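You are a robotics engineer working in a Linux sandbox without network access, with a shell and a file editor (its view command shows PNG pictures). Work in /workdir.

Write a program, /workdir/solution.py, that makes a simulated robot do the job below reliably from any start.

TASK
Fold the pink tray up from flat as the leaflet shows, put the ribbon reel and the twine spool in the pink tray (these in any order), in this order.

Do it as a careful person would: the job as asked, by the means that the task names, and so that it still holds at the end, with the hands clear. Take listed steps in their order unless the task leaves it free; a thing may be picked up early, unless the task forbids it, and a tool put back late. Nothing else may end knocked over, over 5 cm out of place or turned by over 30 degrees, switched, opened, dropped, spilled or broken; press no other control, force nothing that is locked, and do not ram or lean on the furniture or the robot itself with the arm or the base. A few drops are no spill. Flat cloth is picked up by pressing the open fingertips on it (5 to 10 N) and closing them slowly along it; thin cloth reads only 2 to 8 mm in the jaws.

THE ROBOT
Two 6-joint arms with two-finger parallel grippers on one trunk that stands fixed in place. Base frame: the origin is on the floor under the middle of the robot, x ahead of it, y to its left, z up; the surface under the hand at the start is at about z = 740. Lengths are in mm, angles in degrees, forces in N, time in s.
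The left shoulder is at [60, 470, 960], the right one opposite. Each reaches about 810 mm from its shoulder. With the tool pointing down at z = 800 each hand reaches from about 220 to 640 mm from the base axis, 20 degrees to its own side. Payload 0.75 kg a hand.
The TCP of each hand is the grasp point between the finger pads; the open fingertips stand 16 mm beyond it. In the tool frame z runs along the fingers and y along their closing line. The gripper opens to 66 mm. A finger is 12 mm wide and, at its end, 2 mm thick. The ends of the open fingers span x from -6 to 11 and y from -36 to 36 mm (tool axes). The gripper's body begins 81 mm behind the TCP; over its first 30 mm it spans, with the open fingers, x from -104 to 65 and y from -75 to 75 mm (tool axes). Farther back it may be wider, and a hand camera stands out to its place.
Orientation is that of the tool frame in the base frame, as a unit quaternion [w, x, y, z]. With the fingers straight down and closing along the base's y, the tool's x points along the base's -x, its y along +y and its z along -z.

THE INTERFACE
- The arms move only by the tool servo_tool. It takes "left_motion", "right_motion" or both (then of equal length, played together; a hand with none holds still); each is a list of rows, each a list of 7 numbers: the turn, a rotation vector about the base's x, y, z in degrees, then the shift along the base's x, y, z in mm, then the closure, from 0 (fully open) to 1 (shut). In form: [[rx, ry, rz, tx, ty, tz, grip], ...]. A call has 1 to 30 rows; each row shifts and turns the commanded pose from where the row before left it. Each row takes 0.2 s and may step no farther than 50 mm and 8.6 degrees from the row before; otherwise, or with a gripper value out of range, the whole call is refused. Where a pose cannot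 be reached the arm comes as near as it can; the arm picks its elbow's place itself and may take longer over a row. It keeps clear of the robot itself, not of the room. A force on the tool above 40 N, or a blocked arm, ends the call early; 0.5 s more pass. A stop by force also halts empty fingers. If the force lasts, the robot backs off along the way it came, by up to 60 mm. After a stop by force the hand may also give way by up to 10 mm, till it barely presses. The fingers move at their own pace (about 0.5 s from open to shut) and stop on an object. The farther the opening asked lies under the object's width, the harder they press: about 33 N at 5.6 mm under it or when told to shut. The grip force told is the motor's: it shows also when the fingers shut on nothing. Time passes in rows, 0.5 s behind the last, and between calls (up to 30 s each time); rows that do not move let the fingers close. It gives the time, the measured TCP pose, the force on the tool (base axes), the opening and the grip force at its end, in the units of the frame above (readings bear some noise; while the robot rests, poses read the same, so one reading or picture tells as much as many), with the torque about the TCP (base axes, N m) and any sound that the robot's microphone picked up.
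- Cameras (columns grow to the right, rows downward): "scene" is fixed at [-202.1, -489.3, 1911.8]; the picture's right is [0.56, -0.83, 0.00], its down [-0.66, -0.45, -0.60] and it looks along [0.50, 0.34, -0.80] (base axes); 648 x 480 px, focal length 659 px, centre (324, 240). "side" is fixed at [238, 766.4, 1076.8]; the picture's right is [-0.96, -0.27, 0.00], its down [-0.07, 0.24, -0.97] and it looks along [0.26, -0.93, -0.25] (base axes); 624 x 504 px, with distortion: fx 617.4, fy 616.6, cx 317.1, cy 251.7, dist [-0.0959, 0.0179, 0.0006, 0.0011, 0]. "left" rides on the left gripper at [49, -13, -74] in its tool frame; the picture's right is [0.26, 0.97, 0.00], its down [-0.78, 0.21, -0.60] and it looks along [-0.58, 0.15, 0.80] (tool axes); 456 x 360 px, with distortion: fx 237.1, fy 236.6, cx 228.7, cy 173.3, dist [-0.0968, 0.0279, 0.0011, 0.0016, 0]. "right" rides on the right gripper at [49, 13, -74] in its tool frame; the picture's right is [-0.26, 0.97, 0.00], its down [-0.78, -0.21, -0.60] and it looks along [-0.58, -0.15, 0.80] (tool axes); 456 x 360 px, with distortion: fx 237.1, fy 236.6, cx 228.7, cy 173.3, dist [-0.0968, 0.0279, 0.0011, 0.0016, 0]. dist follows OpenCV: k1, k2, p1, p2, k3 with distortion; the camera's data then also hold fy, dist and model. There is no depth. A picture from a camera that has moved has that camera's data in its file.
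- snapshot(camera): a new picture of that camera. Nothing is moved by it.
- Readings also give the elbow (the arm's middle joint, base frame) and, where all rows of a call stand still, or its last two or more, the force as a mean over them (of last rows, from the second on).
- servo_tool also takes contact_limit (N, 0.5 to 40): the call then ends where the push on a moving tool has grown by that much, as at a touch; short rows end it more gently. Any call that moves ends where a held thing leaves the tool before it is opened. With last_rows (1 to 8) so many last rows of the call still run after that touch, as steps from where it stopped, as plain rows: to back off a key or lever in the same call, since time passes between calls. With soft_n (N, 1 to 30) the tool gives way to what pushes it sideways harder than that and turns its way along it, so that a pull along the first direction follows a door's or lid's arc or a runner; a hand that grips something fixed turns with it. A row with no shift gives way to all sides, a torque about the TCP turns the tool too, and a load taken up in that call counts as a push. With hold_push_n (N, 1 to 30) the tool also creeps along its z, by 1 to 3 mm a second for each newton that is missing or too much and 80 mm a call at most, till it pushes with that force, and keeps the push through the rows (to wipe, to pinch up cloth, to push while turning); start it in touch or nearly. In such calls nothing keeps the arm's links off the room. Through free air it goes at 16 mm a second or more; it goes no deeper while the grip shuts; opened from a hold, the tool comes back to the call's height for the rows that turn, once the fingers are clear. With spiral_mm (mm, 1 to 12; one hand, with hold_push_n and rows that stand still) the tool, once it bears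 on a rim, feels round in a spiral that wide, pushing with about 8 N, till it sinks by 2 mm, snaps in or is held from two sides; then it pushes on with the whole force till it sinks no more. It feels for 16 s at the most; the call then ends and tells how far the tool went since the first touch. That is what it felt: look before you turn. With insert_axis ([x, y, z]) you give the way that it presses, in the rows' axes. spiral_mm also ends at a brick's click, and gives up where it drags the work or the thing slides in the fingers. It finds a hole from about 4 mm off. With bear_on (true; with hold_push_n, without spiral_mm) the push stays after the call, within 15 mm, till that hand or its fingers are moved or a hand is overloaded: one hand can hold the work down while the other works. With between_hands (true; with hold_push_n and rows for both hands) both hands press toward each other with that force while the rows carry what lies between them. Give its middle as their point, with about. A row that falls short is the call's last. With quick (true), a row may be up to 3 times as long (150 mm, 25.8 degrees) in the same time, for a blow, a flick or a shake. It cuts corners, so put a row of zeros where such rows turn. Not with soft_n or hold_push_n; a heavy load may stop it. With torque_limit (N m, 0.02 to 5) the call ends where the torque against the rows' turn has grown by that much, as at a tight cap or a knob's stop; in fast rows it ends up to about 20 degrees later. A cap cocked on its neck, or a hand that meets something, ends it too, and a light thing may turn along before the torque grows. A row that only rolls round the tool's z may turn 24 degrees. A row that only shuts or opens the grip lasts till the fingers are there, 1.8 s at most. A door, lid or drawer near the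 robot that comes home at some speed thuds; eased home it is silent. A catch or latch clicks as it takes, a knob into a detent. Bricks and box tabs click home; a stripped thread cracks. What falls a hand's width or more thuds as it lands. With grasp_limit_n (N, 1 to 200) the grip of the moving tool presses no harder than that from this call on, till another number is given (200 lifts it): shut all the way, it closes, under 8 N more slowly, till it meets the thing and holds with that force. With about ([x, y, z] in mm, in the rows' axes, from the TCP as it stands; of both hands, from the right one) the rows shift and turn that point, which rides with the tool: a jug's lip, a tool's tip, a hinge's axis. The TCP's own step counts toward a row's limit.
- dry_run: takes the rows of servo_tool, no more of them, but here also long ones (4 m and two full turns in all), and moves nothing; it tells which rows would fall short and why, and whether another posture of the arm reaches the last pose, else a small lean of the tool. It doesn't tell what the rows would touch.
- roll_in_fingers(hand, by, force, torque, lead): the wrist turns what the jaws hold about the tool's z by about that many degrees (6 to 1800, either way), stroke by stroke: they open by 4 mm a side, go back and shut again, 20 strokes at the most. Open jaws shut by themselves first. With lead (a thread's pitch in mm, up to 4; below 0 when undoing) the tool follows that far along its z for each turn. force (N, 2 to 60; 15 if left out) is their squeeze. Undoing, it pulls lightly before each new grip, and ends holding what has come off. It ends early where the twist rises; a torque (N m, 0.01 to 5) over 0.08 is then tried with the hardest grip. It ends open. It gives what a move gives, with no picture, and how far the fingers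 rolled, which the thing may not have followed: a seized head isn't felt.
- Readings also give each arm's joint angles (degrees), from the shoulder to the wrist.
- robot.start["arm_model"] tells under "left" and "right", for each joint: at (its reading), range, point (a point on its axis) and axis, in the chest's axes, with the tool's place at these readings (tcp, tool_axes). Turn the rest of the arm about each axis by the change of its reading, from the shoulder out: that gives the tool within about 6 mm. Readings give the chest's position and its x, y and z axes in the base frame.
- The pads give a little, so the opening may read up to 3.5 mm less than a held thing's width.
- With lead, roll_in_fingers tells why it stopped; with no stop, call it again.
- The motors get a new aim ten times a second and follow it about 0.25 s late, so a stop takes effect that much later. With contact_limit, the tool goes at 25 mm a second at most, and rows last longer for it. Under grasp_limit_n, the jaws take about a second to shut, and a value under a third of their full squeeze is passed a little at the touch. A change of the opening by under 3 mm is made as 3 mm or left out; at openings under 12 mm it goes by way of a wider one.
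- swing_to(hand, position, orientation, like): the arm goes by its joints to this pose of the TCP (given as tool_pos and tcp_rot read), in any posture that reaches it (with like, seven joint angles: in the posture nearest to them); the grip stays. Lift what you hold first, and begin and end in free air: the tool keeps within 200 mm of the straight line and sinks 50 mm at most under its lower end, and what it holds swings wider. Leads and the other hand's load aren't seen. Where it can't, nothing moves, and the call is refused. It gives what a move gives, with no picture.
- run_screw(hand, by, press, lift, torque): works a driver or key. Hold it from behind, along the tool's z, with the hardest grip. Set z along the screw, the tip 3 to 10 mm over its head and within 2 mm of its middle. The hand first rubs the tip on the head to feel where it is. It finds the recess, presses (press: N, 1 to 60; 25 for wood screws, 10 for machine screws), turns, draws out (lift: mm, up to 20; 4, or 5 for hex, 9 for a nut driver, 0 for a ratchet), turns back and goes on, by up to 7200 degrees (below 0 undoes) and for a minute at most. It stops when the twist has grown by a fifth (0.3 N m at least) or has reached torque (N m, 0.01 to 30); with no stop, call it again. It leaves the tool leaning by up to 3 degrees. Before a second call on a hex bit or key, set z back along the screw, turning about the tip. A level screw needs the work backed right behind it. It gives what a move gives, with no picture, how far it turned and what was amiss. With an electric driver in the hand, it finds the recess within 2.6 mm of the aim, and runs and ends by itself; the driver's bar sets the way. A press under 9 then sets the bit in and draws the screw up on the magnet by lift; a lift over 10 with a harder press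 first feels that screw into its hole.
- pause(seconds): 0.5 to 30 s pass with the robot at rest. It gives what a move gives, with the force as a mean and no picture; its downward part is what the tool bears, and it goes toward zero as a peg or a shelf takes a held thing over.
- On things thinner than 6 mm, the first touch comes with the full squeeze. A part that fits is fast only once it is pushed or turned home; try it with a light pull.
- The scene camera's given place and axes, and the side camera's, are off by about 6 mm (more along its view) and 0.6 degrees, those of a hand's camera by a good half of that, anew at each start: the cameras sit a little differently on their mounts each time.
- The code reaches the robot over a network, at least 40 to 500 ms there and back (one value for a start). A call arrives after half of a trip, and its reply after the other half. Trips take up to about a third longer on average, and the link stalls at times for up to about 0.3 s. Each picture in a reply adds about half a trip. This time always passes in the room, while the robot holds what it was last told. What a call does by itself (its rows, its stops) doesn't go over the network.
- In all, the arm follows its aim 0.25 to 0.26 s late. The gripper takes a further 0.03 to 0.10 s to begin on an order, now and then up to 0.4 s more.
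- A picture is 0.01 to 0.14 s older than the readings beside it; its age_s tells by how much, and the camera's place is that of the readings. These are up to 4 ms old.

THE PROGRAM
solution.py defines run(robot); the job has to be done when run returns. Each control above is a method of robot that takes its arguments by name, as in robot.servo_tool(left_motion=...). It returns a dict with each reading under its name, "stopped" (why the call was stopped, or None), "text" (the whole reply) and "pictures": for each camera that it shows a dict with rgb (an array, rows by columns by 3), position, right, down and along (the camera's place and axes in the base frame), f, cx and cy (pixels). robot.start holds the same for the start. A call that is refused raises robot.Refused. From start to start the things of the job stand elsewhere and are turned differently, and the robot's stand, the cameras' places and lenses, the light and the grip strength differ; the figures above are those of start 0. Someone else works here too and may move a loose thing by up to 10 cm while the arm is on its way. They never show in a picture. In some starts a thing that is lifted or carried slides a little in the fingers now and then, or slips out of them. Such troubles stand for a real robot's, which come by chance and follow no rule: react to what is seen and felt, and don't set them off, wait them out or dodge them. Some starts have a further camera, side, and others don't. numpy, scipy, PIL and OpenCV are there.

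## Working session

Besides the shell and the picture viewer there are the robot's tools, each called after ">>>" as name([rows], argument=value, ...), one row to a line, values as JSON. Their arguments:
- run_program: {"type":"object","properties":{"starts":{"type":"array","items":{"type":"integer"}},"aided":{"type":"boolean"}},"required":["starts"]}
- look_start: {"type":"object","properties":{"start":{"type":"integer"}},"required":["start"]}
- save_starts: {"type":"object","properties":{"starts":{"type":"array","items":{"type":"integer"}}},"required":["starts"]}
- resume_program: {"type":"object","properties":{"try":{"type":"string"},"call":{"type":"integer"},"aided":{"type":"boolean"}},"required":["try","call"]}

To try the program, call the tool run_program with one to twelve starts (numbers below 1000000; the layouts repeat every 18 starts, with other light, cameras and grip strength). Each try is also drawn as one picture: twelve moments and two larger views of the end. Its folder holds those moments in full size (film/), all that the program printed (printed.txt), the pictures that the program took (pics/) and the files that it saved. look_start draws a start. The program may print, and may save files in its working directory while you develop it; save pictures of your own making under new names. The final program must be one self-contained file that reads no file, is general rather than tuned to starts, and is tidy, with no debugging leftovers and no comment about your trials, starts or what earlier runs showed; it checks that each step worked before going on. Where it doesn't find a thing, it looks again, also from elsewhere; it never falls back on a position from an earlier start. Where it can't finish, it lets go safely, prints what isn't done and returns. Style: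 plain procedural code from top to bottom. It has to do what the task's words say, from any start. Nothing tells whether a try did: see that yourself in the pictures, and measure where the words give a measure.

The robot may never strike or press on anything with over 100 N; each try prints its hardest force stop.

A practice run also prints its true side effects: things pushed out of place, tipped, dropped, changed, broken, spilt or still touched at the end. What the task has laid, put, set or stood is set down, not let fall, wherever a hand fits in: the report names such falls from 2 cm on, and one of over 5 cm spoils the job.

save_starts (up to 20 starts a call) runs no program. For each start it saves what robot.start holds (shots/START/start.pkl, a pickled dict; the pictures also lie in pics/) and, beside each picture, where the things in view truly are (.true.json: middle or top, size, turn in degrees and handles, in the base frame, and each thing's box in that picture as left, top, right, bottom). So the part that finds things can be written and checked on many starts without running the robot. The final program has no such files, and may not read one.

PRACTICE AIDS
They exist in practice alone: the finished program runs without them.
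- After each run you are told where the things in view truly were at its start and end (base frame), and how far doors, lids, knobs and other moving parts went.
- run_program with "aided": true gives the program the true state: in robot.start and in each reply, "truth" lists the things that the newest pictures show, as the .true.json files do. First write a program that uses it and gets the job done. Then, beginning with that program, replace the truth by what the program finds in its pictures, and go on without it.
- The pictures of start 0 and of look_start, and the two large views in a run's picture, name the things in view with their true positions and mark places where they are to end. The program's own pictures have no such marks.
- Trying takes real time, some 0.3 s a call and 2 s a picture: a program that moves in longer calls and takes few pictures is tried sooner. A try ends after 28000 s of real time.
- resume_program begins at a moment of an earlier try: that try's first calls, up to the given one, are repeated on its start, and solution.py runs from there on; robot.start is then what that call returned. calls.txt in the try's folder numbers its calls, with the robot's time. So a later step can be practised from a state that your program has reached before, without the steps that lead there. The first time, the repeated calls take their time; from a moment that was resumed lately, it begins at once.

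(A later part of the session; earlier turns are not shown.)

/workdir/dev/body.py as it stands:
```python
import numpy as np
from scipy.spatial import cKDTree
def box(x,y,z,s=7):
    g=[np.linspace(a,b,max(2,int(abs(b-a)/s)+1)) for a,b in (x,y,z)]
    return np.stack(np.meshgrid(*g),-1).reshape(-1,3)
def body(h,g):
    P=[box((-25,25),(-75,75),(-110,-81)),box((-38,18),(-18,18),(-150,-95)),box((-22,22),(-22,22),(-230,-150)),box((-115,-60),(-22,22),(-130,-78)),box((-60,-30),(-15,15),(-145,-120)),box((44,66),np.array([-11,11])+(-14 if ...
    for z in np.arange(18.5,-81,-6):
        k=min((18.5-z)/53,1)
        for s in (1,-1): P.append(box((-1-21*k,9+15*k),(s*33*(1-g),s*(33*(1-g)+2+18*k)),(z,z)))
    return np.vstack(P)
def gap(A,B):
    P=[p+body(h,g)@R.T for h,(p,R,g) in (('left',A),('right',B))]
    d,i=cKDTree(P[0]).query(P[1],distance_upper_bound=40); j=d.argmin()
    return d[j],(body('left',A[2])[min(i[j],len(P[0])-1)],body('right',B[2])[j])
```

```bash
cd /workdir; cat dev/p/a_base.py dev/p/c_calib.py
```

```text
"""Fold the pink roll-end tray from its flat blank, then put the ribbon reel and the twine spool in it.

Lengths are in mm, angles in degrees, forces in N. Work on the tray is given in a hand's own tray
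axes (v, u, z): v across the tray away from the robot, u along it toward that hand's side, z up
from the table.
"""
import itertools
import re
from types import SimpleNamespace

import cv2
import numpy as np
from scipy import ndimage
from scipy.optimize import least_squares
from scipy.spatial.transform import Rotation

HANDS = ('left', 'right')
SIDE = {'left': 1, 'right': -1}
OTHER = {'left': 'right', 'right': 'left'}
FAR, NEAR = 1, -1
TABLE = 740.0
NO_PUSH = (0, 0, 0)

# The arms: the links from the shoulder out, their masses (kg), the joints' stiffness (N m / rad) and friction (deg).
SHOULDER = {hand: np.array([60.0, 470.0 * SIDE[hand], 960.0]) for hand in HANDS}
LINKS = np.array([[0, 0, 0], [59.5, 0, 300], [0, 0, 200], [0, 0, 100], [0, 0, 104.7], [0, 0, 95]])
LINK_MASS = np.array([0.8, 0.79, 0.32, 0.41, 0.9])
STIFFNESS = np.array([85, 210, 210, 30, 65, 10.4])
FRICTION = np.array([0.23, 0.24, 0.35, 0.1, 0.11, 0.39])
FULL_GAP = 66.0
TIP_DEPTH = 16.5
FINGER_CORNER = np.array([8.0, 33.3, 16.0])

# The blank: hinge lines, panel sizes and outlines.
HALF_CARD = 1.5
WALL_HINGE, WALL_HEIGHT = 66.44, 58.5
EAR_HINGE = 105.0
OUTER_HINGE, TOP_HINGE, INNER_HINGE, FLAP_END = 108.23, 166.27, 173.16, 230.1
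EAR_OUTLINE = [(69.5, EAR_HINGE), (122.9, EAR_HINGE), (120.5, 142.7), (107, 168.1), (71, 168.1)]
INNER_OUTLINE = [(64.1, INNER_HINGE), (61, FLAP_END), (47, FLAP_END), (44, 233), (26, 233), (23, FLAP_END)]
SLOT_OUTLINE = [(21.4, 99.9), (48.9, 99.9), (48.9, 104.5), (21.4, 104.5)]
POSE = ('x', 'y', 'z', 'pitch', 'roll', 'yaw')

# What the program knows: the robot, its last reply, the clicks heard in this step, the two arms, the tray's pose and
# hinge angles, the series of sightings of the flat blank, and the places of the things seen in the tray.
world = SimpleNamespace(robot=None, reply=None, clicks=0, arms={}, tray={}, series=[], put={})


class Trouble(Exception):
    """A move was stopped, or a step did not work."""


# ---------------------------------------------------------------- geometry

def sin(degrees):
    return np.sin(np.radians(degrees))


def cos(degrees):
    return np.cos(np.radians(degrees))


def unit(vector):
    return np.asarray(vector, float) / np.linalg.norm(vector)


def turn(vector):
    """Rotation matrix of a rotation vector in degrees."""
    return cv2.Rodrigues(np.radians(np.asarray(vector, float)))[0]


def turn_vector(matrix):
    return Rotation.from_matrix(matrix).as_rotvec(degrees=True)


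def transform(rotation, shift):
    matrix = np.eye(4)
    matrix[:3, :3], matrix[:3, 3] = rotation, shift
    return matrix


def pose_matrix(pose):
    return transform(turn(pose[3:]), pose[:3])


def pose_vector(matrix):
    return np.r_[matrix[:3, 3], turn_vector(matrix[:3, :3])]


def pose_of(tray):
    return np.array([tray[name] for name in POSE])


# ---------------------------------------------------------------- the arms

def forward(hand, joints):
    """The TCP's place and axes, and each joint's place and axis."""
    twist, bend = np.array([0, 0, -SIDE[hand]]), np.array([0, 1, 0])
    place, rotation, pivots, axes = SHOULDER[hand], np.eye(3), [], []
    for axis, link, angle in zip((twist, bend, bend, twist, bend, twist), LINKS, joints):
        pivots.append(place)
        axes.append(rotation @ axis)
        rotation = rotation @ turn(axis * angle)
        place = place + rotation @ link
    return place, rotation, np.array(pivots), np.array(axes)


def inverse(hand, place, rotation):
    """The joint angles that put the TCP there, with the elbow up and the forearm least twisted."""
    upper, fore = np.linalg.norm(LINKS[1]), LINKS[2:4, 2].sum()
    wrist = place - LINKS[4:, 2].sum() * rotation[:, 2] - SHOULDER[hand]
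    span = np.linalg.norm(wrist)
    if span > upper + fore - 1:
        raise Trouble(f'the {hand} hand cannot reach {place.round()}')
    heading, slope = np.degrees([np.arctan2(wrist[1], wrist[0]), np.arccos(wrist[2] / span)])
    at_shoulder = np.degrees(np.arccos((upper ** 2 + span ** 2 - fore ** 2) / (2 * upper * span)))
    at_wrist = np.degrees(np.arccos((fore ** 2 + span ** 2 - upper ** 2) / (2 * fore * span)))
    shoulder = slope - at_shoulder - np.degrees(np.arctan2(LINKS[1, 0], LINKS[1, 2]))
    rest = (turn([0, 0, heading]) @ turn([0, slope + at_wrist, 0])).T @ rotation
    twist, bend, roll = np.degrees([np.arctan2(rest[1, 2], rest[0, 2]), np.arccos(np.clip(rest[2, 2], -1, 1)),
                                    np.arctan2(rest[2, 1], -rest[2, 0])])
    sign = -SIDE[hand]
    return np.array([sign * heading, shoulder, slope + at_wrist - shoulder, sign * twist, bend, sign * roll])


def command_for(hand, joints, motion, push):
    """The pose to ask for, so that the soft, miscalibrated arm ends at these joints and pushes so."""
    place, rotation, pivots, axes = forward(hand, joints)
    centres = np.array([0.3 * pivots[1] + 0.7 * pivots[2], (pivots[2] + pivots[3]) / 2, (pivots[3] + pivots[4]) / 2,
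                        0.4 * pivots[4] + 0.6 * pivots[5], place + rotation @ [-20, 0, -105]])
    weights = np.outer(LINK_MASS, [0, 0, -9.81e-3])
    load = np.array([axes[j] @ np.cross(centres - pivots[j], weights)[max(j - 1, 0):].sum(0) for j in range(6)])
    sag = np.array([0, 0.106, 0.13, 0.45, 0.15, 0]) * load - [0, 0.09, 0, 0, 0, 0]
    drag = (FRICTION + np.array([0, 0.046, 0.016, 0, 0, 0]) * abs(load)) * np.clip(motion / 0.06, -1, 1)
    tip = place + rotation @ tip_offset(hand)
    give = np.degrees(np.cross(axes, tip - pivots) @ push / 1000 / STIFFNESS)
    return forward(hand, joints - world.arms[hand].errors[:6] - sag + drag + give)[:2]


def call(control, **arguments):
    """Use one of the robot's controls, and note its reply."""
    try:
        world.reply = control(**arguments)
    except world.robot.Refused as refusal:
        raise Trouble(str(refusal))
    world.clicks += str(world.reply.get('heard')).count('click')
    if world.reply['stopped']:
        raise Trouble(world.reply['stopped'])
    for distance, angle in re.findall(r'short by ([\d.]+) mm and ([\d.]+) degrees', world.reply['text']):
        if float(distance) > 4 or float(angle) > 6:
            raise Trouble('a move fell short')


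def read_joints(hand):
    return np.delete(world.reply[hand + '_joint angles'], 2)


def anchor(hand):
    """Plan on from where a hand is, as the robot does after a stop."""
    arm = world.arms[hand]
    arm.joints = read_joints(hand) + arm.errors[:6]
    arm.place, arm.rotation = forward(hand, arm.joints)[:2]
    arm.sent = command_for(hand, arm.joints, np.zeros(6), np.zeros(3))
    if arm.gap > 0:
        arm.gap = min(world.reply[hand + '_finger_gap'], FULL_GAP)


def tip_offset(hand):
    """The fingertip that the waypoints steer, in tool axes."""
    arm = world.arms[hand]
    return np.array([arm.tip_x, arm.finger * (arm.gap / 2 + 1), TIP_DEPTH])


def straying(hand):
    """How far a hand is from where it should be."""
    arm = world.arms[hand]
    return np.linalg.norm(forward(hand, read_joints(hand) + arm.errors[:6])[0] - arm.place)


def own_axes(hand):
    """Origin and axes (v, u, z) of a hand's own tray frame."""
    tray = world.tray
    return np.array([tray['x'], tray['y'], TABLE]), turn([0, 0, tray['yaw']]) * [1, SIDE[hand], 1]


def aim(camera, lean_v=0, lean_u=0):
    """Closing and pointing directions of a hand whose camera stands out that far round from v toward u,
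    and which leans toward v and u by these angles."""
    closing = np.array([-sin(camera), cos(camera), 0])
    return closing, -unit([np.tan(np.radians(lean_v)), np.tan(np.radians(lean_u)), 1])


def tool_axes(hand, directions):
    axes = own_axes(hand)[1]
    closing, pointing = -SIDE[hand] * axes @ directions[0], axes @ directions[1]
    closing = unit(closing - pointing * (closing @ pointing))
    return np.array([np.cross(closing, pointing), closing, pointing]).T


def steer(hand, tip_x=4, toward=None):
    """Let the waypoints steer the tip of the finger that lies toward a direction, or the middle of both."""
    arm = world.arms[hand]
    arm.tip_x = tip_x
    arm.finger = 0 if toward is None else np.sign(arm.rotation[:, 1] @ own_axes(hand)[1] @ toward)


def swing(hand, at, directions):
    """Swing through free air so that the middle of the fingertips ends there."""
    arm = world.arms[hand]
    origin, axes = own_axes(hand)
    steer(hand)
    rotation = tool_axes(hand, directions)
    place = origin + axes @ at - rotation @ tip_offset(hand)
    joints = inverse(hand, place, rotation)
    sent = command_for(hand, joints, joints - arm.joints, np.zeros(3))
    quaternion = np.roll(Rotation.from_matrix(sent[1]).as_quat(), 1)
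    arm.place, arm.rotation, arm.joints, arm.push, arm.sent = place, rotation, joints, np.zeros(3), sent
    call(world.robot.swing_to, hand=hand, position=sent[0].tolist(), orientation=quaternion.tolist(),
         like=np.insert(joints - arm.errors[:6], 2, 0).tolist())


def leg(hand, waypoint):
    """Start and change of a hand's tip, gap and push, and its start axes and turn, up to a waypoint."""
    arm = world.arms[hand]
    origin, axes = own_axes(hand)
    start = np.r_[arm.place + arm.rotation @ tip_offset(hand), arm.gap, arm.push]
    tip = origin + axes @ waypoint['at'] if 'at' in waypoint else start[:3]
    push = axes @ waypoint['push'] if 'push' in waypoint else arm.push
    end = np.r_[tip + axes @ waypoint.get('by', np.zeros(3)), waypoint.get('gap', arm.gap), push]
    rotation = tool_axes(hand, waypoint['aim']) if 'aim' in waypoint else arm.rotation
    return start, end - start, arm.rotation, turn_vector(rotation @ arm.rotation.T)


def row(hand, state, rotation):
    """The servo row that takes a hand on to this tip, gap, push and rotation."""
    arm = world.arms[hand]
    arm.gap, arm.push, arm.rotation = state[3], state[4:], rotation
    arm.place = state[:3] - rotation @ tip_offset(hand)
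    joints = inverse(hand, arm.place, rotation)
    sent = command_for(hand, joints, joints - arm.joints, arm.push)
    step = np.r_[turn_vector(sent[1] @ arm.sent[1].T), sent[0] - arm.sent[0], np.clip(1 - arm.gap / FULL_GAP, 0, 1)]
    arm.joints, arm.sent = joints, sent
    return step.round(4).tolist()


def move_both(ways, step=30, **options):
    """Take one or both hands through equally many waypoints. A waypoint may give the tip's place (at) or
    shift (by), the hand's aim, the gap and the push; what it leaves out stays."""
    rows = {hand: [] for hand in ways}
    for waypoints in zip(*ways.values()):
        legs = {hand: leg(hand, waypoint) for hand, waypoint in zip(ways, waypoints)}
        count = int(np.ceil(max(max(np.linalg.norm(change[:3]) / step, abs(change[3] * world.arms[hand].finger) / 8,
                                    np.linalg.norm(change[4:]) / 3, np.linalg.norm(spin) / 7, 1) - 1e-6
                                for hand, (_, change, _, spin) in legs.items())))
        for hand, (start, change, rotation, spin) in legs.items():
            for part in np.arange(1, count + 1) / count:
                rows[hand].append(row(hand, start + change * part, turn(spin * part) @ rotation))
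    for first in range(0, len(next(iter(rows.values()))), 30):
        call(world.robot.servo_tool, **{hand + '_motion': rows[hand][first:first + 30] for hand in rows}, **options)


def move(hand, waypoints, step=30, **options):
    move_both({hand: waypoints}, step, **options)


def work(hand, waypoints, step=6):
    """Move one hand while the other, which holds the tray down, braces it against the pushes."""
    down = world.arms[OTHER[hand]].push[2]
    braces = [{'push': (-point['push'][0], point['push'][1], down)} if 'push' in point else {} for point in waypoints]
    move_both({hand: waypoints, OTHER[hand]: braces}, step)


def set_gap(hand, gap, **options):
    """Open or close the fingers about their middle."""
    arm = world.arms[hand]
    finger, arm.finger = arm.finger, 0
    if gap != arm.gap or options:
        move(hand, [{'gap': gap}] * 3, **options)
    arm.finger = finger


def persist(action, hand, *arguments):
    """Act on a flap. The robot stops wherever the flap loses touch with a finger: then go on from there."""
    for _ in range(4):
        try:
            action(hand, *arguments)
            break
        except Trouble as trouble:
            if 'left the tool' not in str(trouble):
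                raise
        for either in HANDS:
            anchor(either)
    if straying(hand) > 25:
        raise Trouble('the flap resists')


# ---------------------------------------------------------------- calibrating the arms on the flat blank

# Looks for calibrating: the fingertips' place (v, u, z) and the hand's aim.
FIRST_LOOKS = [((-20, 120, 260), (180, 10, 0)), ((0, 190, 200), (90, 0, 10)), ((-50, 130, 140), (130, -15, 0)),
               ((0, 130, 130), (180, 0, 20))]
CLOSE_LOOKS = [((0, 170, 130), (90, 0, 15)), ((60, 130, 80), (90, 15, 0)), ((-60, 130, 80), (90, -15, 0)),
               ((-20, 190, 55), (90, 0, 25)), ((-60, 140, 60), (150, -8, 5)), ((-40, 180, 60), (180, 0, 20)),
               ((-40, 120, 90), (180, -10, -15)), ((0, 110, 100), (225, 0, 5)), ((0, 90, 110), (270, 0, 15))]
LOOSE = dict(zip(POSE, (20, 20, 20, 6, 6, 6)))


def sight_blank(view):
    """Where the flat blank seems to lie in a view, with the covariance of that; None if it isn't made out."""
    fits = [fit_tray(view, world.tray, LOOSE, (20, 12, 6, 4, 3))]
    if fits[0][2] < 0.7:
        fits.append(fit_tray(view, search_tray(view, world.tray), LOOSE, (30, 20, 12, 6, 4, 3)))
    tray, covariance, match = max(fits, key=lambda fit: fit[2])
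    if match < 0.6:
        return None
    weight = np.linalg.inv(np.linalg.cholesky(covariance + np.diag([1, 1, 1, 0.3, 0.3, 0.3]) ** 2))
    return SimpleNamespace(hand=view.hand, joints=view.joints, camera=view.camera, pose=pose_of(tray), weight=weight)


def corner_pixels(view, errors):
    """Where the two open fingertips' corners show in a view, given the errors of the camera's mount."""
    into_camera = np.linalg.inv(camera_mount(view.hand, errors))
    return pixels(view, np.array([[*FINGER_CORNER * [1, side, 1], 1] for side in (1, -1)]) @ into_camera[:3].T)


def sight_fingertips(view):
    """Note the fingertips' corners in the brightest of all the hand's views so far: only the fingers stay dark."""
    arm = world.arms[view.hand]
    corners = []
    for side, expected in zip((1, -1), corner_pixels(view, np.zeros(12))):
        column, line = expected.round().astype(int) - 28
        patch = arm.brightest[line:line + 56, column:column + 56]
        patch = cv2.resize(patch, None, fx=4, fy=4, interpolation=cv2.INTER_CUBIC)
        dark, bright = np.percentile(patch, [3, 60])
        lines, columns = np.nonzero(patch < (dark + bright) / 2)
        apex = np.argmin(0.55 * side * columns + 0.83 * lines)
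        corners.append([column + (columns[apex] - 1.5) / 4, line + (lines[apex] - 1.5) / 4])
    arm.fingertips = SimpleNamespace(hand=view.hand, lens=view.lens, corners=np.array(corners))


def adjust(series):
    """Find the arms' errors and the blank's places that explain all sightings best.
    The blank lay still during each series. Gives the worst misfit in the last one."""
    spread = np.tile([4] * 6 + [4] * 3 + [0.4] * 3, 2)

    def misfit(values):
        errors = dict(zip(HANDS, values[:24].reshape(2, 12)))
        parts = [values[:24] / spread]
        for hand in HANDS:
            tips = world.arms[hand].fingertips
            if tips:
                parts.append((corner_pixels(tips, errors[hand]) - tips.corners).ravel() / 0.7)
        for sightings, (x, y, yaw) in zip(series, values[24:].reshape(-1, 3)):
            for seen in sightings:
                camera = camera_pose(seen.hand, seen.joints, errors[seen.hand])
                pose = pose_vector(seen.camera @ np.linalg.inv(camera) @ pose_matrix([x, y, TABLE, 0, 0, yaw]))
                parts.append(seen.weight @ (pose - seen.pose))
        return np.concatenate(parts)

    start = np.concatenate([world.arms[hand].errors for hand in HANDS]
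                           + [sightings[-1].pose[[0, 1, 5]] for sightings in series])
    result = least_squares(misfit, start, loss='soft_l1', f_scale=2, max_nfev=20)
    for hand, errors in zip(HANDS, result.x[:24].reshape(2, 12)):
        world.arms[hand].errors = errors
    world.tray.update(zip(('x', 'y', 'yaw'), result.x[-3:]))
    return abs(result.fun[-6 * len(series[-1]):]).max()


def above(hand, x, y, z):
    """A point over the table, given in the base frame's x and y, in a hand's own tray axes."""
    origin, axes = own_axes(hand)
    return axes.T @ (np.array([x, y, TABLE + z]) - origin)


def square_aim(hand, camera, lean_v=0, lean_u=0):
    """Like aim, but reckoned from the robot's axes, however the tray lies."""
    back = turn([0, 0, -SIDE[hand] * world.tray['yaw']])
    return tuple(back @ direction for direction in aim(camera, lean_v, lean_u))


def park(hand):
    swing(hand, above(hand, 390, SIDE[hand] * 340, 240), square_aim(hand, 180, 5, 0))


def calibrate(looks):
    """Look at the flat blank with each hand from several sides, adding a series of sightings."""
    for _ in range(3):
        sightings = []
        for hand in HANDS:
            set_gap(hand, FULL_GAP)
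            side = SIDE[hand]
            middle = max(side * world.tray['y'], -30)
            for (v, u, z), leans in looks:
                swing(hand, above(hand, 385 + v, side * (middle + u), z), square_aim(hand, *leans))
                view = take_view(hand)
                sight_fingertips(view)
                seen = sight_blank(view)
                if seen:
                    sightings.append(seen)
                    worst = adjust(world.series + [sightings])
            park(hand)
        if all(sum(seen.hand == hand for seen in sightings) >= len(looks) / 2 for hand in HANDS) and worst < 10:
            world.series.append(sightings)
            return
    raise Trouble('the flat blank was not made out')
```

```bash
cd /workdir; cat dev/p/f_run.py; cat runs/070_start243/printed.txt; wc -l runs/070_start243/calls.txt; ls runs/070_start243/pics | wc -l; cat dev/record.py; cat dev/sheet.py
```

```text
# ---------------------------------------------------------------- the job

def begin(robot):
    world.robot, world.reply = robot, robot.start
    world.tray = {**dict(zip(POSE, (400, 0, TABLE, 0, 0, 0))), **dict.fromkeys(HINGES, 0)}
    for hand in HANDS:
        joints = read_joints(hand)
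        place, rotation = forward(hand, joints)[:2]
        world.arms[hand] = SimpleNamespace(errors=np.zeros(12), joints=joints, place=place, rotation=rotation,
                                           push=np.zeros(3), sent=(place, rotation), gap=FULL_GAP, tip_x=4, finger=0,
                                           balance=None, brightest=0, fingertips=None)


def withdraw():
    """Take both hands up and aside from wherever a step broke off, the one that holds the tray down last."""
    for hand in sorted(HANDS, key=lambda hand: -world.arms[hand].push[2]):
        arm = world.arms[hand]
        place, rotation = forward(hand, read_joints(hand))[:2]
        gap = world.reply[hand + '_finger_gap']
        carrying = holds(hand)
        if not carrying:
            arm.gap = min(gap + 15, FULL_GAP) if gap > 3 else 0
        grip = 1 - arm.gap / FULL_GAP
        rise = unit([0, 0, 1] - rotation[:, 2]) * max(TABLE + 170 - place[2], 0) / 12
        rows = [[0] * 6 + [grip]] * 3 + [[0, 0, 0, *rise.tolist(), grip]] * 12
        world.reply = world.robot.servo_tool(**{hand + '_motion': rows}, grasp_limit_n=12 if carrying else 200)
    for hand in HANDS:
        park(hand)


def attempt(title, step, *arguments):
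    """Do a step; where it goes wrong, draw back and do it anew. Gives whether it was done."""
    world.clicks = 0
    for _ in range(4):
        try:
            step(*arguments)
            return True
        except Trouble as trouble:
            print(f'Trying to {title}: {trouble}')
        try:
            withdraw()
        except (Trouble, world.robot.Refused) as trouble:
            print(f'Drawing back: {trouble}')
    return False


def find_blank():
    """Find the blank, bring it near, and calibrate both arms on it."""
    for hand in HANDS:
        park(hand)
    calibrate(FIRST_LOOKS)
    drag_tray(*WALL_PLACES[FAR])
    bring_tray(*WALL_PLACES[FAR], 8)
    park('right')
    calibrate(CLOSE_LOOKS)


def run(robot):
    begin(robot)
    steps = [('find the blank', find_blank),
             ('fold the far wall', fold_wall, FAR), ('fold the near wall', fold_wall, NEAR),
             ('fold the right ears', fold_ears, 'right'), ('fold the left ears', fold_ears, 'left'),
             ('fold the left end', fold_end, 'left'), ('fold the right end', fold_end, 'right'),
             ('put the ribbon reel in the tray', put_thing, REEL),
             ('put the twine spool in the tray', put_thing, SPOOL),
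             ('see the ribbon reel still in the tray', put_thing, REEL)]
    while steps and attempt(*steps[0]):
        steps.pop(0)
    if steps:
        print('Not done: ' + '; '.join(title for title, *_ in steps))
    else:
        print('The tray is folded, and the ribbon reel and the twine spool are in it.')
Trying to fold the left end: the end sprang open
Trying to fold the left end: the end sprang open
Trying to fold the left end: the tabs did not click
Trying to fold the right end: the flap resists
Trying to fold the right end: the end sprang open
Trying to fold the right end: the flap resists
Trying to fold the right end: stopped in row 15 (left hand): the force on the tool passed its limit at 40 N (the readings are from after the stop); the commanded pose is now the measured one
Not done: fold the right end; put the ribbon reel in the tray; put the twine spool in the tray; see the ribbon reel still in the tray
723 runs/070_start243/calls.txt
186
"""Play a finished try again on its pictures with the code that ran it, and record each look."""
import sys,copy,importlib.util,builtins
sys.path.insert(0,'/workdir/dev')
run=sys.argv[1]
spec=importlib.util.spec_from_file_location('main',f'/workdir/runs/{run}/solution.py'); m=importlib.util.module_from_spec(spec); sys.modules['main']=m; spec.loader.exec_module(m)
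from replay import *
S=shots(run); log=[]; cur={'i':-1}
class Rb:
    Refused=KeyError
    start={h+'_joint angles':[30,20,0,80,0,90,0] for h in M.HANDS}
    def rep(s,**k):
        r={'stopped':None,'text':'','heard':'click' if cur.get('press') else None}
        for h in M.HANDS:
            a=M.world.arms[h]; r[h+'_joint angles']=np.insert(a.joints-a.errors[:6],2,0); r[h+'_finger_gap']=a.gap
        return r
    servo_tool=swing_to=pause=rep
    def snapshot(s,camera): return {'pictures':{camera:s.shot}}
tv=M.take_view
def take(h):
    cur['i']+=1
    if cur['i']>=len(S) or S[cur['i']][1]!=h: raise SystemExit(f'{run} out of step at {cur["i"]}')
    keep=M.world.reply; M.take_view=tv; v=view(h,S[cur['i']][2]); M.take_view=take; M.world.reply=keep; cur['v']=v; return v
M.take_view=take; M.holds=lambda h,*t: M.world.arms[h].gap==0
pe=M.press_end
def press(h): cur['press']=1; pe(h); cur['press']=0
M.press_end=press
lk=M.look
def look(h,post,*ch):
    prior=dict(M.world.tray); i=cur['i']; fr=sys._getframe(1).f_code.co_name; ok=False
    try: lk(h,post,*ch); ok=True
    finally: log.append(dict(n=S[i+1][0],tries=cur['i']-i,hand=h,by=fr,prior=prior,choices=ch,got=dict(M.world.tray),ok=ok,errors=M.world.arms[h].errors.copy()))
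M.look=look
swings=[seg.count('swing_to') for seg in open(f'/workdir/runs/{run}/calls.txt').read().split('snapshot')[1:]]
def bring_tray(x,y,slack):
    while True:
        M.look('right',M.FROM_END)
        if swings[cur['i']]!=3: return M.stand_off('right')
        M.drag_tray(x,y)
M.bring_tray=bring_tray
try: M.run(Rb()); print(run,'used',cur['i']+1,'of',len(S))
finally: pickle.dump(log,open(f'/workdir/dev/cache/{run}_looks.pkl','wb'))
import sys,glob,cv2,numpy as np
run=sys.argv[1]; ims=[]; cols=int(sys.argv[2]); sc=float(sys.argv[3])
for n in sys.argv[4:]:
    f=glob.glob(f'/workdir/runs/{run}/pics/{int(n):03d}_*.png')[0]; im=cv2.imread(f); im=cv2.resize(im,None,fx=sc,fy=sc,interpolation=cv2.INTER_AREA)
    cv2.putText(im,f.split('/')[-1][:-4],(4,14),0,.5,(0,255,0),1); ims.append(im)
while len(ims)%cols: ims.append(ims[0]*0)
cv2.imwrite('/tmp/a.png',np.vstack([np.hstack(ims[i:i+cols]) for i in range(0,len(ims),cols)]))
```

View /workdir/runs/070_start243/film.png

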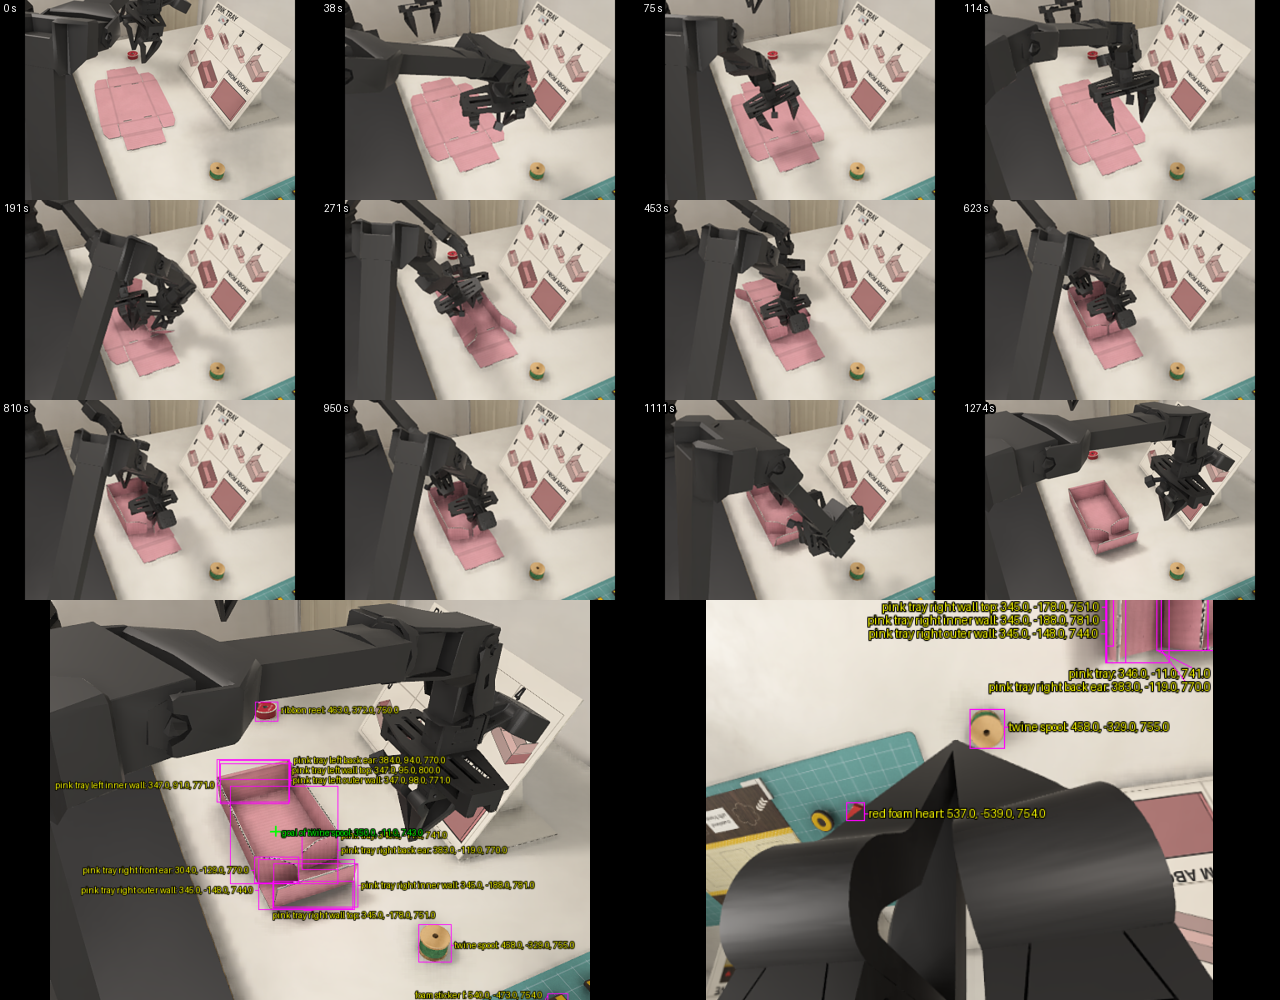

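```bash
cd /workdir; ls runs/070_start243/pics | grep png | tr '\n' ' '; echo; head -5 runs/070_start243/calls.txt | cut -c1-200; grep -n snapshot runs/070_start243/calls.txt | cut -c1-90 | tail -52; ls runs/070_start243/film; cat dev/replay.py dev/harness.py dev/drive.py
```

```text
000_left.png 000_right.png 000_scene.png 000_side.png 004_left.png 007_left.png 009_left.png 011_left.png 015_right.png 017_right.png 020_right.png 022_right.png 036_right.png 041_left.png 043_left.png 046_left.png 048_left.png 051_left.png 053_left.png 055_left.png 058_left.png 060_left.png 064_right.png 066_right.png 069_right.png 071_right.png 074_right.png 076_right.png 078_right.png 081_right.png 083_right.png 087_right.png 099_right.png 108_right.png 121_right.png 133_right.png 138_right.png 148_right.png 156_right.png 169_right.png 180_right.png 184_right.png 194_right.png 202_right.png 217_right.png 231_right.png 235_right.png 244_left.png 258_left.png 273_left.png 277_left.png 281_right.png 289_left.png 304_left.png 306_left.png 317_left.png 361_left.png 369_left.png 373_right.png 380_left.png 389_left.png 391_left.png 431_left.png 438_left.png 442_right.png 453_right.png 460_left.png 462_left.png 502_left.png 504_left.png 519_left.png 521_left.png 525_right.png 536_right.png 543_left.png 583_left.png 585_left.png 595_right.png 598_right.png 605_right.png 607_right.png 618_right.png 657_right.png 660_right.png 666_right.png 668_right.png 709_right.png 717_right.png 720_right.png 726_right.png 728_right.png 767_right.png 770_right.png 
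1 1.2 s swing_to
2 2.6 s swing_to
3 4.1 s swing_to
4 4.1 s snapshot
5 6.7 s swing_to
153:153 316.7 s snapshot
162:162 332.7 s snapshot
169:169 345.1 s snapshot
182:182 380.1 s snapshot
195:195 417.6 s snapshot
199:199 426.1 s snapshot
207:207 440.5 s snapshot
220:220 475.5 s snapshot
233:233 512.5 s snapshot
237:237 521.7 s snapshot
241:241 528.7 s snapshot
248:248 540.9 s snapshot
262:262 563.7 s snapshot
264:264 566.0 s snapshot
275:275 588.5 s snapshot
317:317 647.6 s snapshot
324:324 662.2 s snapshot
328:328 668.1 s snapshot
335:335 681.5 s snapshot
343:343 693.5 s snapshot
345:345 695.9 s snapshot
384:384 744.9 s snapshot
391:391 759.7 s snapshot
395:395 765.5 s snapshot
405:405 786.3 s snapshot
412:412 800.7 s snapshot
414:414 803.1 s snapshot
453:453 849.9 s snapshot
455:455 852.5 s snapshot
469:469 880.6 s snapshot
471:471 883.1 s snapshot
475:475 889.1 s snapshot
485:485 910.5 s snapshot
492:492 923.7 s snapshot
531:531 970.9 s snapshot
533:533 973.6 s snapshot
543:543 991.0 s snapshot
546:546 995.9 s snapshot
552:552 1006.6 s snapshot
554:554 1008.9 s snapshot
565:565 1031.3 s snapshot
603:603 1087.8 s snapshot
606:606 1092.8 s snapshot
612:612 1104.0 s snapshot
614:614 1106.4 s snapshot
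654:654 1158.3 s snapshot
661:661 1173.3 s snapshot
664:664 1178.2 s snapshot
670:670 1188.1 s snapshot
672:672 1190.4 s snapshot
710:710 1242.8 s snapshot
713:713 1247.7 s snapshot
00_0s.png
01_38s.png
02_75s.png
03_114s.png
04_191s.png
05_271s.png
06_453s.png
07_623s.png
08_810s.png
09_950s.png
10_1111s.png
11_1274s.png
"""Rebuild the views of a finished try from its pics, and calibrate on them as the program did."""
import sys,glob,json,pickle,os,cv2,numpy as np
sys.path.insert(0,'/workdir/dev')
import main as M
from types import SimpleNamespace as NS
np.set_printoptions(precision=2,suppress=True,linewidth=200)
def shots(run):
    out=[]
    for f in sorted(glob.glob(f'/workdir/runs/{run}/pics/*.json')):
        n,h=os.path.basename(f)[:-5].split('_')[:2]
        if int(n) and h in M.HANDS: out.append((int(n),h,f))
    return sorted(out)
class Fake:
    def snapshot(s,camera): return {'pictures':{camera:s.shot}}
def view(h,f):
    d=json.load(open(f)); d['rgb']=cv2.imread(f[:-5]+'.png')[...,::-1]
    C=M.transform(np.array([d['right'],d['down'],d['along']]).T,d['position']); U,_,V=np.linalg.svd(C[:3,:3]); C[:3,:3]=U@V
    T=C@np.linalg.inv(M.camera_mount(h,np.zeros(12))); U,_,V=np.linalg.svd(T[:3,:3]); q=M.inverse(h,T[:3,3],U@V)
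    M.world.robot.shot=d; M.world.reply={h+'_joint angles':np.insert(q,2,0)}
    return M.take_view(h)
def setup(run):
    rb=Fake(); rb.start={h+'_joint angles':[30,20,0,80,0,90,0] for h in M.HANDS}; M.begin(rb); M.world.series=[]
    cache=f'/workdir/dev/cache/{run}.pkl'; S=shots(run)
    if os.path.exists(cache):
        for h,v in pickle.load(open(cache,'rb')).items(): vars(M.world.arms[h]).update(v)
        M.world.series=[0,0]
        return S
    hs=''.join(h[0] for _,h,_ in S); j=hs.index('l'*9+'r'*9)
    for part in (S[:8],S[j:j+18]):
        sg=[]
        if part is not S[:8] and M.world.series: M.world.tray.update(x=335,y=-20,yaw=0)
        for n,h,f in part:
            v=view(h,f); M.sight_fingertips(v); s=M.sight_blank(v)
            if s: sg.append(s); M.adjust(M.world.series+[sg])
        M.world.series.append(sg)
    os.makedirs('/workdir/dev/cache',exist_ok=True)
    pickle.dump({h:{k:getattr(a,k) for k in ('errors','balance','brightest')} for h,a in M.world.arms.items()},open(cache,'wb'))
    return S
def get(S,n): return view(*[s[1:] for s in S if s[0]==n][0])
def draw(v,tray,img=None):
    im=np.ascontiguousarray(np.clip(v.rgb if img is None else img,0,255).astype(np.uint8))
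    for p,fr in zip(M.PANELS,M.facing_panels(v,tray)):
        cv2.polylines(im,[(M.pixels(v,p.outline@fr[:,:2].T+fr[:,2])*8).round().astype(np.int32)],True,(0,255,255) if p.name[0]=='ear' else (0,255,0),1,shift=3)
    return im
def short(n): return n if isinstance(n,str) else ''.join({1:'f',-1:'n'}.get(p) or (p[0].upper() if p in M.HANDS else p[0]) for p in n)
def show(t): return ' '.join(f'{short(n)}={t[n]:.0f}' for n in t if abs(t[n])>.6 and n!='z')
if __name__=='__main__':
    setup(sys.argv[1]); print(sys.argv[1],*[a.errors for a in M.world.arms.values()])
"""Dev wrapper: logs replies and program state so that any call can be resumed or studied."""
import sys, pickle, glob, re, copy, time, numpy as np
sys.path.insert(0,'/workdir/dev')
import main as M
np.set_printoptions(precision=1,suppress=True,linewidth=220)
import builtins
LOW=np.array([-175, -104, 2, -175, -105, -175]); HIGH=np.array([175, 70, 178, 175, 126, 175]); QUIET=[False]
def print(*a,**k):
    if QUIET[0]:
        with open('log.txt','a') as f: builtins.print(*a,**k,file=f)
    else: builtins.print(*a,**k)
def loud(*a):
    builtins.print(*[str(x)[:150] for x in a])
    if QUIET[0]: print(*a)
T={}; D={'n':0,'t0':time.time()}
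class Wrap:
    def __init__(s,rb): s.rb=rb; s.start=rb.start; s.Refused=rb.Refused; note(rb.start)
    def __getattr__(s,name):
        def call(**kw):
            keep('pre') if name=='snapshot' else None
            r=getattr(s.rb,name)(**kw); note(r)
            if name=='snapshot':
                D['n']+=1; c=kw['camera']
                pickle.dump(dict(pic=r['pictures'][c],cam=c,reply={k:v for k,v in M.world.reply.items() if k not in('truth','pictures')},truth=dict(T),arms=M.world.arms,tray=M.world.tray),open(f"v{D['n']:03d}.pkl",'wb'))
            else:
                with open('replies.pkl','ab') as f: pickle.dump((name,{k:v for k,v in r.items() if k not in('truth','pictures')},dict(T),M.world.arms,M.world.tray),f)
                if r.get('heard'): print('  heard',r['heard'])
                if r.get('stopped'): print('  STOP',r['stopped'][:110])
            return r
        return call
def note(r):
    for t in r.get('truth',[]): T[t['name'].replace('pink tray ','')]=t
def keep(tag):
    w=M.world
    with open('states.pkl','ab') as f: pickle.dump((tag,w.reply['clock'],{k:v for k,v in vars(w).items() if k not in('robot','reply')},dict(T)),f)
def mark(tag): keep(tag); print(f"MARK {tag} t{M.world.reply['clock']:.1f} real{time.time()-D['t0']:.0f}")
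def resume(rb,run):
    M.begin(rb); f=open(glob.glob(f'/workdir/runs/{run}*/states.pkl')[0],'rb')
    while True:
        try: e=pickle.load(f)
        except EOFError: break
        if e[1]<=rb.start['clock']+.05: best=e
    print('resumed',best[0],best[1],rb.start['clock']); vars(M.world).update(best[2]); T.update(best[3]); note(rb.start)
def true_tray(T=T):
    if 'pink tray' not in T: return {}
    t=T['pink tray']; flip=t['yaw']<0; o={'x':t['centre'][0],'y':t['centre'][1],'yaw':t['yaw']+(90 if flip else -90)}
    sd={'right':'left','left':'right'} if not flip else {'right':'right','left':'left'}; fb={'front':1,'back':-1} if not flip else {'front':-1,'back':1}
    for n,t in T.items():
        if 'now' not in t: continue
        k=n.split()
        if k[1]=='wall' and k[0] in fb: o['wall',fb[k[0]]]=t['now']
        elif k[-1]=='ear': o['ear',fb[k[1]],sd[k[0]]]=t['now']
        else: o[{'outer':'outer','wall':'top','inner':'inner'}[k[1]],sd[k[0]]]=t['now']
    return o
def short(n): return n if isinstance(n,str) else ''.join({1:'f',-1:'n'}.get(p) or (p[0].upper() if p in M.HANDS else p[0]) for p in n)
def show(tray,names=None): return ' '.join(f'{short(n)}={tray[n]:.0f}' for n in (names or tray) if n in tray and (names or abs(tray[n])>=.6))
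def st(tag='',hand=None):
    w=M.world; s=f"{tag} t{w.reply['clock']:.0f} "+show(true_tray())
    if hand:
        a=w.arms[hand]; p,R=M.forward(hand,M.read_joints(hand)+a.errors[:6])[:2]; o,A=M.own_axes(hand); k=M.tip_offset(hand)
        s+=f" |{hand[0]} {(A.T@(p+R@k-o)).round()} e{(A.T@(p+R@k-a.place-a.rotation@k)).round()} F{(A.T@w.reply[hand+'_contact_force']).round()} g{w.reply[hand+'_finger_gap']:.0f}"
    print(re.sub(r'\.([ \]])',r'\1',re.sub(r'\[ +','[',re.sub(r' +',' ',s))))

import body
def instrument():
    """print looks against the truth, and warn when the hands come close"""
    look=M.look; measure=M.measure; last={}
    def measure2(v,t,r):
        o=measure(v,t,r); last.setdefault("qs",[]).append("%.2f"%o[1]); return o
    def look2(hand,post,*ch):
        look(hand,post,*ch); ranges=[n for c in ch for n in c[0]]; t=true_tray(); w=M.world.tray
        print(" look v%d t%.0f q%s"%(D["n"],M.world.reply["clock"],"+".join(last.pop("qs"))),' '.join(f"{short(n)}={w[n]:.0f}/{t.get(n,np.nan):.0f}" for n in ('x','y','yaw',*ranges)),'|',show({k:v for k,v in t.items() if k not in('x','y','yaw',*ranges)}))
    M.look=look2; M.measure=measure2
    row=M.row; mb=M.move_both; close={}
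    def row2(hand,state,rot):
        o=row(hand,state,rot); close.setdefault(hand,[]).append((M.world.arms[hand].place,rot,1-state[3]/66))
        q=M.world.arms[hand].joints
        if (q<LOW+3).any() or (q>HIGH-3).any() or q[4]<12: last['q']=(hand,q)
        return o
    def mb2(ways,step=30,**kw):
        close.clear(); last.pop('q',None)
        try: return mb(ways,step,**kw)
        finally:
            t=time.process_time()
            if 'q' in last: print('  JOINT',*last['q'])
            if close and not D.get('fast'):
                n=min(len(v) for v in close.values()); worst=(99,)
                for i in sorted({n-1,n//2}):
                    P=[close[h][i] if h in close else (M.world.arms[h].place,M.world.arms[h].rotation,1-M.world.arms[h].gap/66) for h in M.HANDS]
                    if np.linalg.norm(P[0][0]-P[1][0])<260: worst=min(worst,body.gap(*P),key=lambda e:e[0])
                if worst[0]<10: print('  CLOSE',round(worst[0]),*worst[1])
    M.row=row2; M.move_both=mb2
def traced(name,hand_arg=0):
    f=getattr(M,name)
    def g(*a,**k):
        try: return f(*a,**k)
        finally: st(' '+name,a[hand_arg] if a and a[hand_arg] in M.HANDS else None); keep(name)
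    setattr(M,name,g)
def standard():
    """the usual tracing for a whole run"""
    instrument()
    for n in ('latch_end','press_end'): traced(n)
    attempt=M.attempt; spot=M.spot_thing; wd=M.withdraw; take=M.take_thing; down=M.set_down
    def attempt2(title,*a):
        r=attempt(title,*a); mark(title.replace(' ','_')); return r
    def spot2(v,faces,floor=0):
        p=spot(v,faces,floor); th=M.REEL if faces[0] in M.REEL.faces else M.SPOOL; t=T.get(th.name)
        print(f" spot v{D['n']} t{M.world.reply['clock']:.0f} {th.name[:5]}",None if p is None else p.round(),t and (t['centre'],t.get('tilt'))); return p
    def wd2():
        import traceback; st(' trouble'); wd(); st(' withdrawn'); keep('withdrawn')
    def take2(h,th,p):
        try: return take(h,th,p)
        finally: st(' took',h)
    M.attempt=attempt2; M.spot_thing=spot2; M.withdraw=wd2; M.take_thing=take2
def tail():
    st('END'); print('.\n'*1)
def drive(robot):
    """a whole run, or the rest of one that is resumed"""
    QUIET[0]=True; M.print=loud; standard(); rb=Wrap(robot); clock=robot.start['clock']
    if clock>1:
        best=None
        for d in [x for x in sorted(glob.glob('/workdir/runs/*_start*/states.pkl')) if x[14:17]>='051'][-40:]:
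            f=open(d,'rb'); done=[]
            while True:
                try: e=pickle.load(f)
                except Exception: break
                if e[0]=='done': done=list(e[3]['done'])
                elif e[1]<=clock+.05 and '_the_' in e[0]: done.append(e[0])
                if abs(e[1]-clock)<.06 and np.linalg.norm(e[2]['arms']['left'].place-robot.start['left_tool_pos'])<60: best=(d,e,list(done))
        d,e,done=best; print('resumed',d[14:-11],e[0],len(done))
        begin=M.begin; attempt=M.attempt
        def begin2(r):
            begin(r); vars(M.world).update(e[2]); T.update(e[3]); note(r.start)
            with open('states.pkl','ab') as f: pickle.dump(('done',-1,None,{'done':done}),f)
        M.begin=begin2; M.attempt=lambda title,*a: title.replace(' ','_') in done or attempt(title,*a)
    M.run(rb); tail()

def restore(robot):
    """state at a resumed call; gives the wrapped robot"""
    standard(); rb=Wrap(robot); clock=robot.start['clock']; best=None
    for d in [x for x in sorted(glob.glob('/workdir/runs/*_start*/states.pkl')) if x[14:17]>='051']:
        f=open(d,'rb')
        while True:
            try: e=pickle.load(f)
            except Exception: break
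            if abs(e[1]-clock)<.45 and e[2] and np.linalg.norm(e[2]['arms']['left'].sent[0]-robot.start['left_tool_pos'])<25 and (best is None or abs(e[1]-clock)<=abs(best[1][1]-clock)): best=(d,e)
    d,e=best; print('resumed',d[14:-11],e[0]); M.begin(rb); vars(M.world).update(e[2]); T.update(e[3]); note(robot.start)
    return rb
def follow(hand,keys=('o','t','i')):
    """print a line after every call"""
    call=M.call
    def call2(c,**k):
        try: call(c,**k)
        finally:
            w=M.world; a=w.arms[hand]; p,R=M.forward(hand,M.read_joints(hand)+a.errors[:6])[:2]; o,A=M.own_axes(hand); kk=M.tip_offset(hand); k2=kk.copy(); k2[1]=a.finger*(w.reply[hand+'_finger_gap']/2+1)
            t={short(n):v for n,v in true_tray().items()}; H=hand[0].upper()
            s=f"{w.reply['clock']:.0f} "+' '.join(f"{q}{t.get(q+H,0):.0f}" for q in keys)+f" y{t['y']:.0f} {(A.T@(p+R@k2-o)).round()} e{(A.T@(p+R@kk-a.place-a.rotation@kk)).round()} g{w.reply[hand+'_finger_gap']:.0f}"
            print(re.sub(r'\.([ \]])',r'\1',re.sub(r'\[ +','[',re.sub(r' +',' ',s))).replace('-0 ','0 ').replace('-0]','0]'))
    M.call=call2

def from_view(robot,run,n):
    """state at the snapshot n of a run; gives the wrapped robot"""
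    standard(); rb=Wrap(robot); d=pickle.load(open(f'/workdir/runs/{run}/v{n:03d}.pkl','rb'))
    M.begin(rb); M.world.arms=d['arms']; M.world.tray=d['tray']; T.update(d['truth']); note(robot.start)
    return rb

def dropping(robot):
    """let each thing fall once on its way, at a place that differs from start to start"""
    down=M.set_down; done=set(); k=int(abs(robot.start['left_tool_pos'][0]*10))
    spots=[(0,145),(10,122),(0,112),(0,100),(100,60),(76,70),(66,60),(55,70),(70,112),(0,200)]
    def down2(hand,thing,at,directions):
        if thing.name in done: return down(hand,thing,at,directions)
        done.add(thing.name); v,u=spots[(k+3*len(done))%len(spots)]
        rise=max(M.TABLE+105-M.world.arms[hand].place[2],0)
        M.move(hand,[{'by':(0,0,rise),'push':M.NO_PUSH},{'at':(v,u,90),'aim':directions}],20)
        M.set_gap(hand,66); M.set_gap(hand,0); M.call(M.world.robot.snapshot,camera='scene') if 0 else None
        raise M.Trouble(f'forced drop at {v},{u}')
    M.set_down=down2
import sys; sys.path.insert(0,'/workdir/dev')
from harness import *
def run(robot): drive(robot)
```

```bash
cd /workdir; python3 dev/sheet.py 070_start243 4 0.75 304 306 317 361 389 391 431 462 502 583 605 607 618 657 668 709; python3 dev/replay.py 070_start243; python3 dev/replay.py 070_start236; python3 dev/replay.py 070_start237; python3 dev/replay.py 070_start232
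```

```text
070_start243 [ 1.37  0.1  -0.29 -3.1  -2.47 -1.82 -3.86 -2.18  4.33  0.22 -0.06 -0.3 ] [-2.71 -0.1  -0.64  6.11  1.16 -2.14 -0.81 -0.85  3.16 -0.15 -0.09  0.13]
070_start236 [ 0.68  0.13 -0.01 -3.07 -0.09  0.8   0.18 -3.29  3.01  0.28 -0.24 -0.1 ] [ 1.02  0.16  0.   -1.79 -1.84 -2.14  1.43 -1.83 -2.38 -0.06 -0.25  0.07]
070_start237 [ 1.17  0.14 -0.2  -3.2   0.56 -0.3   0.39  2.63 -2.81 -0.02 -0.03 -0.06] [ 0.4   0.28 -0.48 -0.89  1.    2.32 -0.85  0.35  0.25 -0.17  0.02  0.07]
070_start232 [-1.22 -0.11  0.31  1.29  2.3   1.16 -1.16  0.78 -0.66 -0.2   0.28 -0.09] [ 0.55  0.02  0.05 -0.54 -0.63 -3.16 -2.76  2.68  1.28 -0.13 -0.22  0.13]
```

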